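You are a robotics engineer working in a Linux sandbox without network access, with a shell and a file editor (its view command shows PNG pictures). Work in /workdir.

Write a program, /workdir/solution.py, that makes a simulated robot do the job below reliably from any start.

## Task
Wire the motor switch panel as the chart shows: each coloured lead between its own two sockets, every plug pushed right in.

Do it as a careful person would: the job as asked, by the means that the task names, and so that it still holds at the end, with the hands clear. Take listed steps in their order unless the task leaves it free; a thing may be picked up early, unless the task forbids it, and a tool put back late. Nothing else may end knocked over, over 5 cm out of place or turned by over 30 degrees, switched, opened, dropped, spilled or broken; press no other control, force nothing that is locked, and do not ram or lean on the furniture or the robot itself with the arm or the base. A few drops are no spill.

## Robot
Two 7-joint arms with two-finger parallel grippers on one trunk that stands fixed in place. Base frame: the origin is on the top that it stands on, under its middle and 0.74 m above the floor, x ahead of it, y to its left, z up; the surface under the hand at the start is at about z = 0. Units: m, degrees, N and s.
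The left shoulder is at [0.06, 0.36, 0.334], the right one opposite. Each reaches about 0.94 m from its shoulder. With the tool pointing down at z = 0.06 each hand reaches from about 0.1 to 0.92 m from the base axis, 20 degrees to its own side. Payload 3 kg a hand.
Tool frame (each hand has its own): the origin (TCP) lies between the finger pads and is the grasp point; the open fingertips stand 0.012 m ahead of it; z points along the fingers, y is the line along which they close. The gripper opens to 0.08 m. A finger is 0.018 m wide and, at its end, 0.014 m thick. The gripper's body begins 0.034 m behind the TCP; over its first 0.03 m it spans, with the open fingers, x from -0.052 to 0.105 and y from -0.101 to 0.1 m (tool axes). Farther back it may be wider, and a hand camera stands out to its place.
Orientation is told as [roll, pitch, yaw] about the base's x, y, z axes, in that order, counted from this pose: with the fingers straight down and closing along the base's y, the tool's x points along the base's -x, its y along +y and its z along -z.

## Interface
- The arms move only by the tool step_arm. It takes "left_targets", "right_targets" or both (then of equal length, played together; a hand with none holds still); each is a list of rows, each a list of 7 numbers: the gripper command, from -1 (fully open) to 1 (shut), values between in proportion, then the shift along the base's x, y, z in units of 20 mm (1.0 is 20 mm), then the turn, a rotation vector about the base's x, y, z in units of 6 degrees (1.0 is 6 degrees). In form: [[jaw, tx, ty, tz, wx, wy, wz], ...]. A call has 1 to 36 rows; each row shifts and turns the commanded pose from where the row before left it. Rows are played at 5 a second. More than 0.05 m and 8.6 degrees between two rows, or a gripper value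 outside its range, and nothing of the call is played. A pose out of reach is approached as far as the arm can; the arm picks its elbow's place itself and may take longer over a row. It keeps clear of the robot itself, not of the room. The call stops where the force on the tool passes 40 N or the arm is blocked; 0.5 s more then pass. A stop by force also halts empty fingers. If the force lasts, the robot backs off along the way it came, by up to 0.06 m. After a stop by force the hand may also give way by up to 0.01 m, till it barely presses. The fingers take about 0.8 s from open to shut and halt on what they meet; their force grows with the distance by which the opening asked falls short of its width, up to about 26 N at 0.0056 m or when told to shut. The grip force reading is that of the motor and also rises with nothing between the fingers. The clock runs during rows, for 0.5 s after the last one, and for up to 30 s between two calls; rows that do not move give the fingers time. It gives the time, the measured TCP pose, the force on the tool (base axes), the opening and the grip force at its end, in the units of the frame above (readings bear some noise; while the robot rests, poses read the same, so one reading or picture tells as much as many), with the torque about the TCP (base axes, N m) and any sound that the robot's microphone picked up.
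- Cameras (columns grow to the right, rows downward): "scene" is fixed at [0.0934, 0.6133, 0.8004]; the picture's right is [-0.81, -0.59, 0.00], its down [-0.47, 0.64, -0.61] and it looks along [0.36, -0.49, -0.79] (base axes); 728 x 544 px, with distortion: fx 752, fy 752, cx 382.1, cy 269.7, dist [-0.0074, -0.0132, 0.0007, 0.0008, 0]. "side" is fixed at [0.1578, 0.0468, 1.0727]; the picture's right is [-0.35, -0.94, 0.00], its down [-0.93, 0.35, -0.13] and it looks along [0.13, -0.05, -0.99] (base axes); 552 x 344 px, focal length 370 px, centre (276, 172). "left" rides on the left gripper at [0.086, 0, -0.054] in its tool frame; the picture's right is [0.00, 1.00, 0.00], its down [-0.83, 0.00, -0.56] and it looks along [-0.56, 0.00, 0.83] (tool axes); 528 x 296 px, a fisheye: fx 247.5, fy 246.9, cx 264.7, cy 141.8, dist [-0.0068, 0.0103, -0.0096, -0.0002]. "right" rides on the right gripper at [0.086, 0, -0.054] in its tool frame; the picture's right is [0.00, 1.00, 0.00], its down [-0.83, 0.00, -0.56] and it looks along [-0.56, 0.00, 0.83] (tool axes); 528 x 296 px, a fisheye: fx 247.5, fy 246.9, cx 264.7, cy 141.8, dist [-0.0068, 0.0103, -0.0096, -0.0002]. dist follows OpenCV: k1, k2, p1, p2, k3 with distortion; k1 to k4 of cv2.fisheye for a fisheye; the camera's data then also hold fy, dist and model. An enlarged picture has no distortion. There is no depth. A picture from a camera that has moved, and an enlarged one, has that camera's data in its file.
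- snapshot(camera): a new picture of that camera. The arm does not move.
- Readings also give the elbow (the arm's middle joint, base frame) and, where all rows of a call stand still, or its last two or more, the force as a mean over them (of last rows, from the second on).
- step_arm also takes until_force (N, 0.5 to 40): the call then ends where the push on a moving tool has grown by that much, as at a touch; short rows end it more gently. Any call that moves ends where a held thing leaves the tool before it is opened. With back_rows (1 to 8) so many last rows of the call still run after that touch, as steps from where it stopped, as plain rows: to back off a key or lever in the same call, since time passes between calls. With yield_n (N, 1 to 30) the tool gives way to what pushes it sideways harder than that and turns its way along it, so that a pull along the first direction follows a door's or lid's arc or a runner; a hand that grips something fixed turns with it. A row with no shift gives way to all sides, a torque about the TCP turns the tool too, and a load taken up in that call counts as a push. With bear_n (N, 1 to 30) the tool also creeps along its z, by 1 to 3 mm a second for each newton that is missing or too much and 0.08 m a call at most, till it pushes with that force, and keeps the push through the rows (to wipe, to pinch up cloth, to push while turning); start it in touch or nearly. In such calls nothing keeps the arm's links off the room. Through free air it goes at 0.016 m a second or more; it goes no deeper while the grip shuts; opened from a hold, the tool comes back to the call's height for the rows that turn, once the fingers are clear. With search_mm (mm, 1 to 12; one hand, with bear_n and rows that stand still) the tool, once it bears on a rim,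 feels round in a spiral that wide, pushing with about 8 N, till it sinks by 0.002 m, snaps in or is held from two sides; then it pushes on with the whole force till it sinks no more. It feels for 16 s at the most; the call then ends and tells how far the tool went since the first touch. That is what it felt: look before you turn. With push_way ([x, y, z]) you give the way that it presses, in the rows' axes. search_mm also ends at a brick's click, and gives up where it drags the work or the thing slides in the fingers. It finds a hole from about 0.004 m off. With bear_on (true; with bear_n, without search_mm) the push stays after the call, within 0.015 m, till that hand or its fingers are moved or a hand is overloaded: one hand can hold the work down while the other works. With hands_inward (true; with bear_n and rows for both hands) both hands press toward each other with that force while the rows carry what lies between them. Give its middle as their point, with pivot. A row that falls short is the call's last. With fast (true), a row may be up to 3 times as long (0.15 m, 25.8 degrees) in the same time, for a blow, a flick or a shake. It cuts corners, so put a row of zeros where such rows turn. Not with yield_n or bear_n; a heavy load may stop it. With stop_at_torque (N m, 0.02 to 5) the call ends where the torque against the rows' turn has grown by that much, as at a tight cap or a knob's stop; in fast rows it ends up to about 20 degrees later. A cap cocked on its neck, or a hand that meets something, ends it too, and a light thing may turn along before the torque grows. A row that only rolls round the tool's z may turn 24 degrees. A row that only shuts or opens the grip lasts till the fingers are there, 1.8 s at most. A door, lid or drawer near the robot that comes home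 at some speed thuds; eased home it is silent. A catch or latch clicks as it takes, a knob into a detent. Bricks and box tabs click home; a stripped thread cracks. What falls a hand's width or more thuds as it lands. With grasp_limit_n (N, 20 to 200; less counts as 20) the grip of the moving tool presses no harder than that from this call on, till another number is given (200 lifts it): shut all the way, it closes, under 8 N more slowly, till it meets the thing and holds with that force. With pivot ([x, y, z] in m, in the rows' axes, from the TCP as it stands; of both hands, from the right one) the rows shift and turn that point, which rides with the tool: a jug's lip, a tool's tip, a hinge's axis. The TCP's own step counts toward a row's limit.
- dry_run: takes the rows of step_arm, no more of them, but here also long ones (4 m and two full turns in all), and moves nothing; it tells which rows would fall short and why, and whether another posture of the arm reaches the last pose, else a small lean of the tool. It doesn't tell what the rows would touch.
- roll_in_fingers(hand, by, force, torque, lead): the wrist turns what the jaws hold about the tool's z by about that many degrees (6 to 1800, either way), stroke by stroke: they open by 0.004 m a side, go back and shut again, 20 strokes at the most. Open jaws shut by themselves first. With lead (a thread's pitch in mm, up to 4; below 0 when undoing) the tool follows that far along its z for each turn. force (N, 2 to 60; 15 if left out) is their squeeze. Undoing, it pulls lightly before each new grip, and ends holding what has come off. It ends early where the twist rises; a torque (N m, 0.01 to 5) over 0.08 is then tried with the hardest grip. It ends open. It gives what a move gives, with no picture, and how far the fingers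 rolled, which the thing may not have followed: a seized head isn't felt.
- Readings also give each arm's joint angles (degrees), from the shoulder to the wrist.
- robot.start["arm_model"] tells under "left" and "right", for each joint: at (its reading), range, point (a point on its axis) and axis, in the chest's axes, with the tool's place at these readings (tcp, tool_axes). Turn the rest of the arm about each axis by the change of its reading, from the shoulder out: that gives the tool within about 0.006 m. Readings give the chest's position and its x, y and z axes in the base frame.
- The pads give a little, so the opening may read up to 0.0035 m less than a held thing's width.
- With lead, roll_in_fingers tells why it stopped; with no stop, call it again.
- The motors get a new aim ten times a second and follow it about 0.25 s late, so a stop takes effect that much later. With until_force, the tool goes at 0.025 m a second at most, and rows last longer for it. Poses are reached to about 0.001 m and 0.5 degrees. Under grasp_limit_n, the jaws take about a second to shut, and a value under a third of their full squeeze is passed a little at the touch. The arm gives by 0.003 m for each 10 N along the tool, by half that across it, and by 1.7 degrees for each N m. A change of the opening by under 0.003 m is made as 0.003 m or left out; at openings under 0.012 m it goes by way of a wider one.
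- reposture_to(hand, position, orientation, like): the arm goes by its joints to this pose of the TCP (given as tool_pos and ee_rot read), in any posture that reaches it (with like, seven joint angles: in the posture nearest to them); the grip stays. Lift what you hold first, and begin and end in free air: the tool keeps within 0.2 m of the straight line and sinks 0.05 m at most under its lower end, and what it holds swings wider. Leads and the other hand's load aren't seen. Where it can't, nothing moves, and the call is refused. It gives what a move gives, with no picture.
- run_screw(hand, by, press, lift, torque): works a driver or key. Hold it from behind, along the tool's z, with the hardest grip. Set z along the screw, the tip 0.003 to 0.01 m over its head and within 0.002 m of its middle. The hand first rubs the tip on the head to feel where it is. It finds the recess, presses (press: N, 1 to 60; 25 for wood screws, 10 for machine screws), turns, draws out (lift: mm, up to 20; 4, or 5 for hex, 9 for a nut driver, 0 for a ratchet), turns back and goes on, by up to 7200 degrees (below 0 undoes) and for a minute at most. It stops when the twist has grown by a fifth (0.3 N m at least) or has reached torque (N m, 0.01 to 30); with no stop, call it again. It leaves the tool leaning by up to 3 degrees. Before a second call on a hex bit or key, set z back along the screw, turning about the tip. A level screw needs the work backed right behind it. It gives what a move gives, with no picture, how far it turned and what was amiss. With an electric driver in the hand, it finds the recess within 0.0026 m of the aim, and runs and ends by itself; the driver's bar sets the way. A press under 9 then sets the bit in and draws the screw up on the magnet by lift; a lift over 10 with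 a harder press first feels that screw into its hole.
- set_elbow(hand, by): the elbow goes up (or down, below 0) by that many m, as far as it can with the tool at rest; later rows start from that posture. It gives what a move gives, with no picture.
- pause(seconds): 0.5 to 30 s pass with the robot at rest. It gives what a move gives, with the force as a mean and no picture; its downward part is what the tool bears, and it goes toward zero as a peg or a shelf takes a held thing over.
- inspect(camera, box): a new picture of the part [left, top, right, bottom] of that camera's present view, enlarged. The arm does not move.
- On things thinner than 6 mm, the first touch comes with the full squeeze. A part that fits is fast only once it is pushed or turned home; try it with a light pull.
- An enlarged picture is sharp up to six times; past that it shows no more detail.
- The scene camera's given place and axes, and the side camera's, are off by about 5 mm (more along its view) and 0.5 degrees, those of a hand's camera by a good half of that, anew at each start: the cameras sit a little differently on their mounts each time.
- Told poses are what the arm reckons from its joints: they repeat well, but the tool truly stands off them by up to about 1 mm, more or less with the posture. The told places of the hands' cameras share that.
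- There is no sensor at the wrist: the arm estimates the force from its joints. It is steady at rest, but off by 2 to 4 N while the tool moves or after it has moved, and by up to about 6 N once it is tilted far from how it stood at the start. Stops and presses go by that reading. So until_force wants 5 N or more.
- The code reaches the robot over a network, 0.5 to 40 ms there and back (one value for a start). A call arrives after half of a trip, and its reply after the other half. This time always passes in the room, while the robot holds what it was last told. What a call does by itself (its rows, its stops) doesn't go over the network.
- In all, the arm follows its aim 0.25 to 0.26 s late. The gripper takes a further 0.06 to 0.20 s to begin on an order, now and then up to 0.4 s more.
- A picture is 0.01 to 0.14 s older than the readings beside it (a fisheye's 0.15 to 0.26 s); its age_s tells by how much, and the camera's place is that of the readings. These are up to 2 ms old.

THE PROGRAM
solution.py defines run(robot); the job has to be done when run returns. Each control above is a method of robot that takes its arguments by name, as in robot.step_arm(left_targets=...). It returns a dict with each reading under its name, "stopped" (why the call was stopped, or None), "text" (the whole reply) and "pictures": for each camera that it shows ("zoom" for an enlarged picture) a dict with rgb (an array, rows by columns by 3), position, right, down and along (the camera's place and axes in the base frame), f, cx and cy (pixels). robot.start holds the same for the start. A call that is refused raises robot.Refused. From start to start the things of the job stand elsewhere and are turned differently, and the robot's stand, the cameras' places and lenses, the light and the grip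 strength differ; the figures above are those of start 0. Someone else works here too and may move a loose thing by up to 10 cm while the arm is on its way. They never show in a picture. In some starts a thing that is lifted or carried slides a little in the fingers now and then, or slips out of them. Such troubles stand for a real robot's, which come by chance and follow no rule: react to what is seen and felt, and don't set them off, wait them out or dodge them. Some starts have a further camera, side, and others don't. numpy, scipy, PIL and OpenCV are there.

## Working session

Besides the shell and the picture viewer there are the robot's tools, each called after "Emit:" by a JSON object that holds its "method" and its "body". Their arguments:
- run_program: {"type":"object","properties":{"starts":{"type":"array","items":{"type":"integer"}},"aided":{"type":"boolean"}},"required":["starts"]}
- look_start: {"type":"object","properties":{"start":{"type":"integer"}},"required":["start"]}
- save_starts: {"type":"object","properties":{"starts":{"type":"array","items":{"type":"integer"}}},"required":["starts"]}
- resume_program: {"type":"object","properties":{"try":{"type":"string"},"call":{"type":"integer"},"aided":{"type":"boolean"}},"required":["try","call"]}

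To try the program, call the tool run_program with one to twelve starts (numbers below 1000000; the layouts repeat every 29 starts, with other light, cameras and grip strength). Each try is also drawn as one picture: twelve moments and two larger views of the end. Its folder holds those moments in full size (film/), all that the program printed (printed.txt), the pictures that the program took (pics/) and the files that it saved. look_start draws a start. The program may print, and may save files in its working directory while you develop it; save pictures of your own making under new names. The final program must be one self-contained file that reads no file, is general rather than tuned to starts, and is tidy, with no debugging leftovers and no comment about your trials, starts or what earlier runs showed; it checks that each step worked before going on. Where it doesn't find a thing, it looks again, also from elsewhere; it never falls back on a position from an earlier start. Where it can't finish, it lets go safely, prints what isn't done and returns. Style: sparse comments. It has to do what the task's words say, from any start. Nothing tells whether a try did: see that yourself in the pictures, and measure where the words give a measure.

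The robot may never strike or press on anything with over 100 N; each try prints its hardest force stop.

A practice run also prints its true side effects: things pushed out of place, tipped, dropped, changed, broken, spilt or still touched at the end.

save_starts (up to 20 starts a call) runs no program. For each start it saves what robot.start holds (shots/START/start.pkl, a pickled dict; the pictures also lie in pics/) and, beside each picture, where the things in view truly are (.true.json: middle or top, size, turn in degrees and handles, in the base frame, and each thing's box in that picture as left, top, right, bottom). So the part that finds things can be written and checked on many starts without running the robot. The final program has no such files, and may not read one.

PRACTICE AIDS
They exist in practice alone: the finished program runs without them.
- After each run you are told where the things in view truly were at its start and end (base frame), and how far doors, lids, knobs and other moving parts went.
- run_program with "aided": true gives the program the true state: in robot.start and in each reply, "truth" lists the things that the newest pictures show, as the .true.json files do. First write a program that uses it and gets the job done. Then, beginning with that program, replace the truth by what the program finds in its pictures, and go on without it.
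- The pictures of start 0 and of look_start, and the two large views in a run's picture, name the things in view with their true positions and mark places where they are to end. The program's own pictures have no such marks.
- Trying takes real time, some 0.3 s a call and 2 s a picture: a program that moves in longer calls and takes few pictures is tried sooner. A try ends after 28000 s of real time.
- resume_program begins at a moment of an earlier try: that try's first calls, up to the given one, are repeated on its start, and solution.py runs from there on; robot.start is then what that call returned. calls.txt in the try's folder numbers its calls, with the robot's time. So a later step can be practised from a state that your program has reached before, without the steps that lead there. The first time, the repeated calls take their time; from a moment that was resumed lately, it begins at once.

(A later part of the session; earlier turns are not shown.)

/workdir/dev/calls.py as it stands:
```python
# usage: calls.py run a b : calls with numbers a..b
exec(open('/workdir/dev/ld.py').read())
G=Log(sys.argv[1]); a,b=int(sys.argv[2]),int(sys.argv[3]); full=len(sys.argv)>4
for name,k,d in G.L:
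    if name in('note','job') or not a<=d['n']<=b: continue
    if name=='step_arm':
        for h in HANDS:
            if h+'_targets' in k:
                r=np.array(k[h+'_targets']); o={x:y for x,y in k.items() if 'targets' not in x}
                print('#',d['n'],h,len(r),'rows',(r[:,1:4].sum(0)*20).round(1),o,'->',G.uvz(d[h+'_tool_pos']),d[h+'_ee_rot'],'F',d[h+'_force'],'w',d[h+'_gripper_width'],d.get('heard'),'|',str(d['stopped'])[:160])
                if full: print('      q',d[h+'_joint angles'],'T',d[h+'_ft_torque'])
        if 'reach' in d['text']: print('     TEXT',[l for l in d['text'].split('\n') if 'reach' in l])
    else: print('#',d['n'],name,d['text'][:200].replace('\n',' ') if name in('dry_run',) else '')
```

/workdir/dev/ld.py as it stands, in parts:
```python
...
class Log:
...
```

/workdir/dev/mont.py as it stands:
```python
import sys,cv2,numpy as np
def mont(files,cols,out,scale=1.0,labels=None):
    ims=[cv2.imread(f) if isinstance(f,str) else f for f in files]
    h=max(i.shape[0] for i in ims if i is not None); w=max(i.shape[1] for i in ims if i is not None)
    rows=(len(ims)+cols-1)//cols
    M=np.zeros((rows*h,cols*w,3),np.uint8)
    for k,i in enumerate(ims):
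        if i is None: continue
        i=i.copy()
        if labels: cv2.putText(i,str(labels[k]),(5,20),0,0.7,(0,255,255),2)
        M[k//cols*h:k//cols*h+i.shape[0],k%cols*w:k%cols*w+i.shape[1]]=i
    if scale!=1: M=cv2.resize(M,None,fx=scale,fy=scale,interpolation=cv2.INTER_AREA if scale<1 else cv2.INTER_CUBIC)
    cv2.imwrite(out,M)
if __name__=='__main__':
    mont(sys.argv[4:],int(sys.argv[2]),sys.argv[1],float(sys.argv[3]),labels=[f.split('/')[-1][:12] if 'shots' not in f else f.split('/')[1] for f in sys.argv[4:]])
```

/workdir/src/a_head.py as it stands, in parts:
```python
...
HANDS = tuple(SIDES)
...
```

```bash
cd /workdir && python3 dev/calls.py 015_start7 325 330 | cut -c1-330; echo; python3 dev/calls.py 015_start7 395 412 q | cut -c1-330; python3 - <<'EOF'
exec(open('/workdir/dev/ld.py').read())
import collections
C=collections.Counter()
for run in ('015_start0','015_start1','015_start4','015_start7','015_start24'):
    G=Log(run)
    for i,(name,k,d) in enumerate(G.L):
        if name=='step_arm' and d['stopped']:
            h=[h for h in HANDS if h+'_targets' in k][0]
            print(run[4:],d['n'],{a:b for a,b in k.items() if 'targ' not in a and a!='push_way'},d[h+'_force'],d['stopped'][15:230])
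EOF
```

```text
# 325 left 5 rows [15.  0.  0.] {'until_force': 13} -> [-25.8 261.3  58.4] [-0.1, -0.6, 0.2] F [-4.2, 1.7, -1.1] w 0.0099 None | None
# 326 left 5 rows [15.  0.  0.] {'until_force': 36} -> [-18.9 261.4  57.7] [0.2, -0.2, 0.1] F [3.4, 0.5, -0.4] w 0.0098 snap | stopped in row 5 (left hand): the force on the tool changed by as much as was asked; the commanded pose now lies on the row's line, as far along as the tool got
# 327 left 1 rows [-1. -0.  0.] {} -> [-18.9 261.3  57.7] [0.2, -0.2, 0.2] F [6.6, 1.4, -2.2] w 0.0098 None | None
# 328 left 1 rows [0. 0. 0.] {} -> [-18.8 261.3  57.7] [0.2, -0.1, 0.2] F [0.2, 0.5, -0.1] w 0.0198 None | None
# 329 left 2 rows [ 0.  0. 35.] {} -> [-21.9 261.4  92.1] [-0.4, -0.4, 0.2] F [1.4, 0.5, -1.2] w 0.0198 None | None
# 330 left 13 rows [-50.  -11.6 207.3] {} -> [-71.4 250.3 299.4] [-0.2, 24.1, 0.3] F [0.6, -0.2, -1.2] w 0.0198 None | None
# 330 right 13 rows [ 38.8 448.3 -35. ] {} -> [ -70.7 -249.4  300.3] [0.2, 24.4, 0.3] F [-1.6, 1.2, -1.2] w 0.0201 None | None

# 395 right 5 rows [15.  0.  0.] {'until_force': 13} -> [ -32.4 -259.8   56.1] [-0.1, -18.2, 0.1] F [6.0, -2.1, -1.6] w 0.0101 None | stopped in row 5 (right hand): the force on the tool changed by as much as was asked; the commanded pose now lies on the row's line, as far along as the tool go
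      q [69.6, 23.0, -27.8, 143.7, 139.3, -3.6, -94.8] T [0.29, -0.2, 0.17]
# 396 right 6 rows [18.8  0.1  0. ] {'until_force': 36} -> [ -29.8 -259.9   57.9] [-0.4, -17.3, 0.5] F [-2.2, -0.4, -1.3] w 0.0101 None | stopped in row 6 (right hand): the force on the tool changed by as much as was asked; the commanded pose now lies on the row's line, as far along as the tool go
      q [64.7, 22.1, -23.1, 143.3, 135.9, -5.3, -92.8] T [0.27, -0.51, 0.12]
# 397 right 7 rows [20.3  0.1  0. ] {'until_force': 36} -> [ -27.  -260.3   58.2] [-0.1, -16.5, 0.7] F [-4.4, -1.0, -0.6] w 0.0101 None | stopped in row 6 (right hand): the force on the tool passed its limit at 41 N (the readings are from after the stop); the commanded pose is now the measured one
      q [59.3, 21.4, -18.2, 143.2, 132.6, -6.1, -91.0] T [0.25, -0.1, 0.03]
# 398 right 7 rows [22.7  0.1  0. ] {'until_force': 36} -> [ -26.  -260.4   58.3] [-0.4, -15.6, 1.1] F [-3.7, -2.4, -2.0] w 0.0101 None | stopped in row 5 (right hand): the force on the tool passed its limit at 44 N (the readings are from after the stop); the commanded pose is now the measured one
      q [53.8, 21.0, -12.8, 142.9, 129.7, -7.8, -89.3] T [0.32, 0.0, 0.1]
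# 399 right 6 rows [-21.2  -0.1   0. ] {} -> [ -45.3 -260.5   58.4] [0.3, -15.8, 0.9] F [-0.2, -0.7, -0.6] w 0.0101 None | None
      q [63.5, 20.0, -20.7, 145.9, 133.5, -5.1, -90.2] T [0.19, -0.05, 0.03]
# 400 right 3 rows [-0.1 -0.6 -9.3] {} -> [ -46.2 -260.6   49. ] [0.1, -14.5, -0.1] F [0.4, -1.7, -1.6] w 0.0101 None | None
      q [58.7, 21.5, -15.9, 145.0, 131.8, -5.7, -87.9] T [0.27, 0.03, 0.18]
# 401 inspect 
# 402 right 2 rows [2.3 1.5 8.4] {} -> [ -43.7 -259.3   57.8] [-0.1, -20.0, 0.0] F [-0.3, -1.2, -2.1] w 0.0101 None | None
      q [81.6, 24.2, -37.3, 146.2, 142.3, -0.9, -93.9] T [0.09, -0.21, 0.2]
# 403 right 1 rows [ 0.  -0.  -0.5] {} -> [ -43.6 -259.7   56.6] [-0.1, -20.0, 0.0] F [0.0, -1.0, -1.5] w 0.0101 None | None
      q [81.5, 24.4, -37.2, 146.1, 142.3, -0.7, -93.8] T [0.1, -0.15, 0.16]
# 404 right 5 rows [15.  0.  0.] {'until_force': 13} -> [ -36.  -259.3   56.3] [-0.2, -19.5, 0.1] F [-0.8, -1.4, -4.2] w 0.0101 None | stopped in row 5 (right hand): the force on the tool changed by as much as was asked; the commanded pose now lies on the row's line, as far along as the tool go
      q [77.6, 24.3, -34.2, 145.0, 139.5, -1.5, -92.3] T [0.2, -0.25, -0.02]
# 405 right 5 rows [0. 0. 0.] {'bear_n': 14, 'search_mm': 5, 'push_way': [0.9999956654388003, 0.0029443341541111503, 0.0]} -> [ -28.3 -259.    56.5] [0.4, -18.6, -1.3] F [-0.8, -3.2, -2.9] w 0.0101 None | stopped in row 5 (right hand): it sank and bears again, or is held from two sides; the commanded pose is now the measured one
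      q [72.0, 23.5, -29.4, 144.1, 135.3, -2.8, -88.4] T [0.29, -0.15, 0.21]
# 406 right 5 rows [13.5  0.   0. ] {'until_force': 36} -> [ -24.3 -259.3   57.7] [-0.3, -18.0, -0.8] F [-0.8, -2.1, -2.3] w 0.0101 None | stopped in row 5 (right hand): the force on the tool changed by as much as was asked; the commanded pose now lies on the row's line, as far along as the tool go
      q [68.0, 23.1, -25.7, 143.5, 132.3, -4.4, -86.7] T [0.3, -0.17, 0.34]
# 407 right 5 rows [13.5  0.   0. ] {'until_force': 36} -> [ -23.4 -259.3   57.7] [-0.1, -17.7, -0.6] F [-0.9, -0.3, -2.8] w 0.0101 snap | stopped in row 4 (right hand): the force on the tool changed by as much as was asked; the commanded pose now lies on the row's line, as far along as the tool go
      q [66.5, 22.8, -24.3, 143.6, 130.8, -4.6, -85.8] T [0.16, 0.05, -0.02]
# 408 right 1 rows [-1. -0.  0.] {} -> [ -24.4 -259.5   57.4] [0.1, -18.1, -0.7] F [1.4, -1.4, -1.4] w 0.0101 None | None
      q [68.8, 23.0, -26.6, 143.9, 132.0, -3.7, -86.5] T [0.24, -0.02, 0.07]
# 409 right 1 rows [0. 0. 0.] {} -> [ -24.5 -259.5   57.4] [0.1, -18.1, -0.7] F [-0.1, -1.0, -2.5] w 0.0201 None | None
      q [68.8, 23.0, -26.6, 143.9, 132.0, -3.6, -86.5] T [0.23, -0.06, 0.06]
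# 410 right 2 rows [ 0.  0. 35.] {} -> [ -24.6 -259.3   93.1] [0.1, -18.2, -0.7] F [0.2, -0.9, -3.0] w 0.0201 None | None
      q [55.5, 14.8, -13.2, 145.5, 126.5, -11.3, -84.4] T [0.16, -0.14, -0.03]
# 411 left 13 rows [ 137.6 -411.4 -135. ] {} -> [-56.6 432.1 286.2] [0.2, 8.5, -0.2] F [-0.1, 0.4, 0.6] w 0.0204 None | None
      q [-7.9, -30.8, -12.9, 153.8, -10.5, 64.8, -13.6] T [-0.18, -0.01, 0.17]
# 411 right 13 rows [ 54.1  89.4 107.3] {} -> [ -12.  -237.7  160.7] [0.0, -8.4, -0.7] F [0.2, -1.4, -1.7] w 0.0201 None | None
      q [14.6, 14.1, 18.6, 127.9, 163.2, -32.8, -133.2] T [0.18, -0.05, 0.1]
     TEXT ['right hand out of reach, approached as far as the arm can: row 4 (row 4: joint 5, 6 at its end (1 is at the shoulder); short by 0.006 m and 2.0 degrees)']
# 412 left 1 rows [ 0.   0.  13.8] {} -> [-57.3 432.6 300.4] [-0.1, 8.4, -0.2] F [0.8, 0.9, -0.1] w 0.0204 None | None
      q [-7.9, -32.0, -12.9, 152.5, -10.1, 67.3, -14.0] T [-0.14, 0.07, 0.06]
start0 22 {'until_force': 6} [1.5, -0.1, 0.8] 5 (left hand): the force on the tool changed by as much as was asked; the commanded pose now lies on the row's line, as far along as the tool got
start0 147 {'until_force': 13} [-0.9, -0.2, -1.3] 5 (left hand): the force on the tool changed by as much as was asked; the commanded pose now lies on the row's line, as far along as the tool got
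start0 206 {'until_force': 13} [-0.5, 1.2, -0.2] 5 (left hand): the force on the tool changed by as much as was asked; the commanded pose now lies on the row's line, as far along as the tool got
start0 207 {'bear_n': 14, 'search_mm': 5} [0.9, 1.7, 0.8] 5 (left hand): it sank and bears again, or is held from two sides; the commanded pose is now the measured one
start0 341 {'until_force': 13} [-1.6, -0.4, -0.5] 5 (left hand): the force on the tool changed by as much as was asked; the commanded pose now lies on the row's line, as far along as the tool got
start1 22 {'until_force': 6} [-2.7, -0.1, 1.7] 4 (right hand): the force on the tool changed by as much as was asked; the commanded pose now lies on the row's line, as far along as the tool got
start1 83 {'until_force': 10} [-0.2, -1.2, 0.5] 4 (right hand): the force on the tool changed by as much as was asked; the commanded pose now lies on the row's line, as far along as the tool got
start1 91 {'until_force': 10} [-1.4, -2.7, 1.4] 4 (right hand): the force on the tool changed by as much as was asked; the commanded pose now lies on the row's line, as far along as the tool got
start1 134 {'until_force': 10} [-1.8, -2.5, 1.7] 4 (right hand): the force on the tool changed by as much as was asked; the commanded pose now lies on the row's line, as far along as the tool got
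start1 179 {'until_force': 13} [1.6, -1.6, -0.5] 4 (left hand): the force on the tool changed by as much as was asked; the commanded pose now lies on the row's line, as far along as the tool got
start1 180 {'bear_n': 14, 'search_mm': 5} [-0.4, -2.3, 1.5] 5 (left hand): it sank and bears again, or is held from two sides; the commanded pose is now the measured one
start1 197 {'until_force': 13} [-1.2, 0.2, 0.5] 5 (left hand): the force on the tool changed by as much as was asked; the commanded pose now lies on the row's line, as far along as the tool got
start1 198 {'until_force': 36} [-5.8, -1.0, 2.5] 6 (left hand): the force on the tool changed by as much as was asked; the commanded pose now lies on the row's line, as far along as the tool got
start1 199 {'until_force': 36} [-1.6, -1.0, 2.0] 6 (left hand): the force on the tool passed its limit at 42 N (the readings are from after the stop); the commanded pose is now the measured one
start1 200 {'until_force': 36} [7.0, 0.4, 2.7] 5 (left hand): the force on the tool changed by as much as was asked; the commanded pose now lies on the row's line, as far along as the tool got
start1 302 {'until_force': 13} [-1.3, 0.4, 1.3] 5 (left hand): the force on the tool changed by as much as was asked; the commanded pose now lies on the row's line, as far along as the tool got
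start1 309 {'until_force': 13} [-0.8, -0.4, 1.2] 3 (left hand): the force on the tool changed by as much as was asked; the commanded pose now lies on the row's line, as far along as the tool got
start1 338 {'until_force': 13} [-1.3, -0.5, 0.7] 4 (left hand): the force on the tool changed by as much as was asked; the commanded pose now lies on the row's line, as far along as the tool got
start1 339 {'bear_n': 14, 'search_mm': 5} [-1.4, -1.8, 0.7] 5 (left hand): it sank and bears again, or is held from two sides; the commanded pose is now the measured one
start1 344 {'until_force': 13} [-0.7, -0.4, 1.8] 4 (left hand): the force on the tool changed by as much as was asked; the commanded pose now lies on the row's line, as far along as the tool got
start1 414 {'until_force': 13} [-1.6, 0.8, 1.8] 5 (left hand): the force on the tool changed by as much as was asked; the commanded pose now lies on the row's line, as far along as the tool got
start1 415 {'bear_n': 14, 'search_mm': 5} [-1.7, 0.2, 1.9] 5 (left hand): it sank and bears again, or is held from two sides; the commanded pose is now the measured one
start1 416 {'until_force': 36} [-1.2, 0.7, 1.3] 6 (left hand): the force on the tool changed by as much as was asked; the commanded pose now lies on the row's line, as far along as the tool got
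start1 417 {'until_force': 36} [0.1, 1.4, 1.8] 6 (left hand): the force on the tool passed its limit at 42 N (the readings are from after the stop); the commanded pose is now the measured one
start1 418 {'until_force': 36} [1.1, 0.5, 3.4] 6 (left hand): the force on the tool passed its limit at 41 N (the readings are from after the stop); the commanded pose is now the measured one
start1 449 {'until_force': 36} [-1.3, 1.3, 0.7] 2 (left hand): the force on the tool passed its limit at 42 N (the readings are from after the stop); the commanded pose is now the measured one
start1 450 {'until_force': 36} [3.1, 1.5, 1.0] 6 (left hand): the force on the tool changed by as much as was asked; the commanded pose now lies on the row's line, as far along as the tool got
start4 185 {'until_force': 13} [-0.2, 1.2, 0.0] 5 (left hand): the force on the tool changed by as much as was asked; the commanded pose now lies on the row's line, as far along as the tool got
start4 302 {} [-0.4, 0.0, 5.7] 5 (left hand): the force on the tool passed its limit at 58 N (the readings are from after the stop); the commanded pose is now the measured one
start7 52 {'until_force': 6} [0.4, -0.7, 0.0] 5 (left hand): the force on the tool changed by as much as was asked; the commanded pose now lies on the row's line, as far along as the tool got
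start7 86 {'until_force': 13} [0.3, -0.1, -1.1] 4 (left hand): the force on the tool changed by as much as was asked; the commanded pose now lies on the row's line, as far along as the tool got
start7 87 {'bear_n': 14, 'search_mm': 5} [-1.7, 1.3, -0.7] 5 (left hand): it sank and bears again, or is held from two sides; the commanded pose is now the measured one
start7 184 {'until_force': 13} [-1.3, -1.8, -1.2] 5 (right hand): the force on the tool changed by as much as was asked; the commanded pose now lies on the row's line, as far along as the tool got
start7 185 {'until_force': 36} [-1.6, -1.6, -0.5] 6 (right hand): the force on the tool changed by as much as was asked; the commanded pose now lies on the row's line, as far along as the tool got
start7 186 {'until_force': 36} [-1.3, -3.7, -0.4] 5 (right hand): the force on the tool changed by as much as was asked; the commanded pose now lies on the row's line, as far along as the tool got
start7 187 {'until_force': 36} [1.2, -1.4, -2.2] 6 (right hand): the force on the tool changed by as much as was asked; the commanded pose now lies on the row's line, as far along as the tool got
start7 211 {'until_force': 13} [0.0, 0.3, -1.9] 5 (right hand): the force on the tool changed by as much as was asked; the commanded pose now lies on the row's line, as far along as the tool got
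start7 212 {'bear_n': 14, 'search_mm': 5} [0.4, -0.5, -2.1] 5 (right hand): it sank and bears again, or is held from two sides; the commanded pose is now the measured one
start7 213 {'until_force': 36} [0.8, -2.2, 0.3] 6 (right hand): the force on the tool changed by as much as was asked; the commanded pose now lies on the row's line, as far along as the tool got
start7 214 {'until_force': 36} [2.0, -1.8, -2.8] 5 (right hand): the force on the tool passed its limit at 43 N (the readings are from after the stop); the commanded pose is now the measured one
start7 215 {'until_force': 36} [0.9, -1.3, -1.6] 5 (right hand): the force on the tool changed by as much as was asked; the commanded pose now lies on the row's line, as far along as the tool got
start7 229 {'until_force': 6} [1.9, -1.5, 0.0] 5 (right hand): the force on the tool changed by as much as was asked; the commanded pose now lies on the row's line, as far along as the tool got
start7 246 {'until_force': 13} [-0.3, 1.4, -0.3] 5 (left hand): the force on the tool changed by as much as was asked; the commanded pose now lies on the row's line, as far along as the tool got
start7 247 {'until_force': 36} [-1.3, 1.3, 0.2] 7 (left hand): the force on the tool changed by as much as was asked; the commanded pose now lies on the row's line, as far along as the tool got
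start7 248 {'until_force': 36} [-0.9, 0.9, -0.1] 7 (left hand): the force on the tool passed its limit at 40 N (the readings are from after the stop); the commanded pose is now the measured one
start7 263 {'until_force': 6} [1.5, -0.3, 1.9] 4 (left hand): the force on the tool changed by as much as was asked; the commanded pose now lies on the row's line, as far along as the tool got
start7 326 {'until_force': 36} [3.4, 0.5, -0.4] 5 (left hand): the force on the tool changed by as much as was asked; the commanded pose now lies on the row's line, as far along as the tool got
start7 389 {'until_force': 10} [-0.9, 0.3, -0.8] 4 (right hand): the force on the tool changed by as much as was asked; the commanded pose now lies on the row's line, as far along as the tool got
start7 395 {'until_force': 13} [6.0, -2.1, -1.6] 5 (right hand): the force on the tool changed by as much as was asked; the commanded pose now lies on the row's line, as far along as the tool got
start7 396 {'until_force': 36} [-2.2, -0.4, -1.3] 6 (right hand): the force on the tool changed by as much as was asked; the commanded pose now lies on the row's line, as far along as the tool got
start7 397 {'until_force': 36} [-4.4, -1.0, -0.6] 6 (right hand): the force on the tool passed its limit at 41 N (the readings are from after the stop); the commanded pose is now the measured one
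start7 398 {'until_force': 36} [-3.7, -2.4, -2.0] 5 (right hand): the force on the tool passed its limit at 44 N (the readings are from after the stop); the commanded pose is now the measured one
start7 404 {'until_force': 13} [-0.8, -1.4, -4.2] 5 (right hand): the force on the tool changed by as much as was asked; the commanded pose now lies on the row's line, as far along as the tool got
start7 405 {'bear_n': 14, 'search_mm': 5} [-0.8, -3.2, -2.9] 5 (right hand): it sank and bears again, or is held from two sides; the commanded pose is now the measured one
start7 406 {'until_force': 36} [-0.8, -2.1, -2.3] 5 (right hand): the force on the tool changed by as much as was asked; the commanded pose now lies on the row's line, as far along as the tool got
start7 407 {'until_force': 36} [-0.9, -0.3, -2.8] 4 (right hand): the force on the tool changed by as much as was asked; the commanded pose now lies on the row's line, as far along as the tool got
start24 168 {'until_force': 13} [-2.1, -0.6, -1.2] 4 (right hand): the force on the tool changed by as much as was asked; the commanded pose now lies on the row's line, as far along as the tool got
start24 175 {'until_force': 13} [-2.6, 0.2, -2.6] 4 (right hand): the force on the tool changed by as much as was asked; the commanded pose now lies on the row's line, as far along as the tool got
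start24 199 {'until_force': 13} [-1.2, -3.3, -1.0] 4 (right hand): the force on the tool changed by as much as was asked; the commanded pose now lies on the row's line, as far along as the tool got
start24 200 {'bear_n': 14, 'search_mm': 5} [-1.4, -1.5, 0.8] 5 (right hand): it sank and bears again, or is held from two sides; the commanded pose is now the measured one
start24 438 {'until_force': 13} [-1.3, -1.2, -0.2] 4 (right hand): the force on the tool changed by as much as was asked; the commanded pose now lies on the row's line, as far along as the tool got
start24 439 {'bear_n': 14, 'search_mm': 5} [-2.6, -2.1, -1.0] 5 (right hand): it sank and bears again, or is held from two sides; the commanded pose is now the measured one
start24 459 {'until_force': 13} [-1.3, -0.1, -0.8] 4 (right hand): the force on the tool changed by as much as was asked; the commanded pose now lies on the row's line, as far along as the tool got
start24 460 {'bear_n': 14, 'search_mm': 5} [-1.7, 0.6, -1.0] 5 (right hand): it sank and bears again, or is held from two sides; the commanded pose is now the measured one
start24 571 {'until_force': 13} [-0.6, 0.2, -4.3] 4 (right hand): the force on the tool changed by as much as was asked; the commanded pose now lies on the row's line, as far along as the tool got
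start24 572 {'bear_n': 14, 'search_mm': 5} [-0.9, -1.4, -2.0] 5 (right hand): it sank and bears again, or is held from two sides; the commanded pose is now the measured one
```

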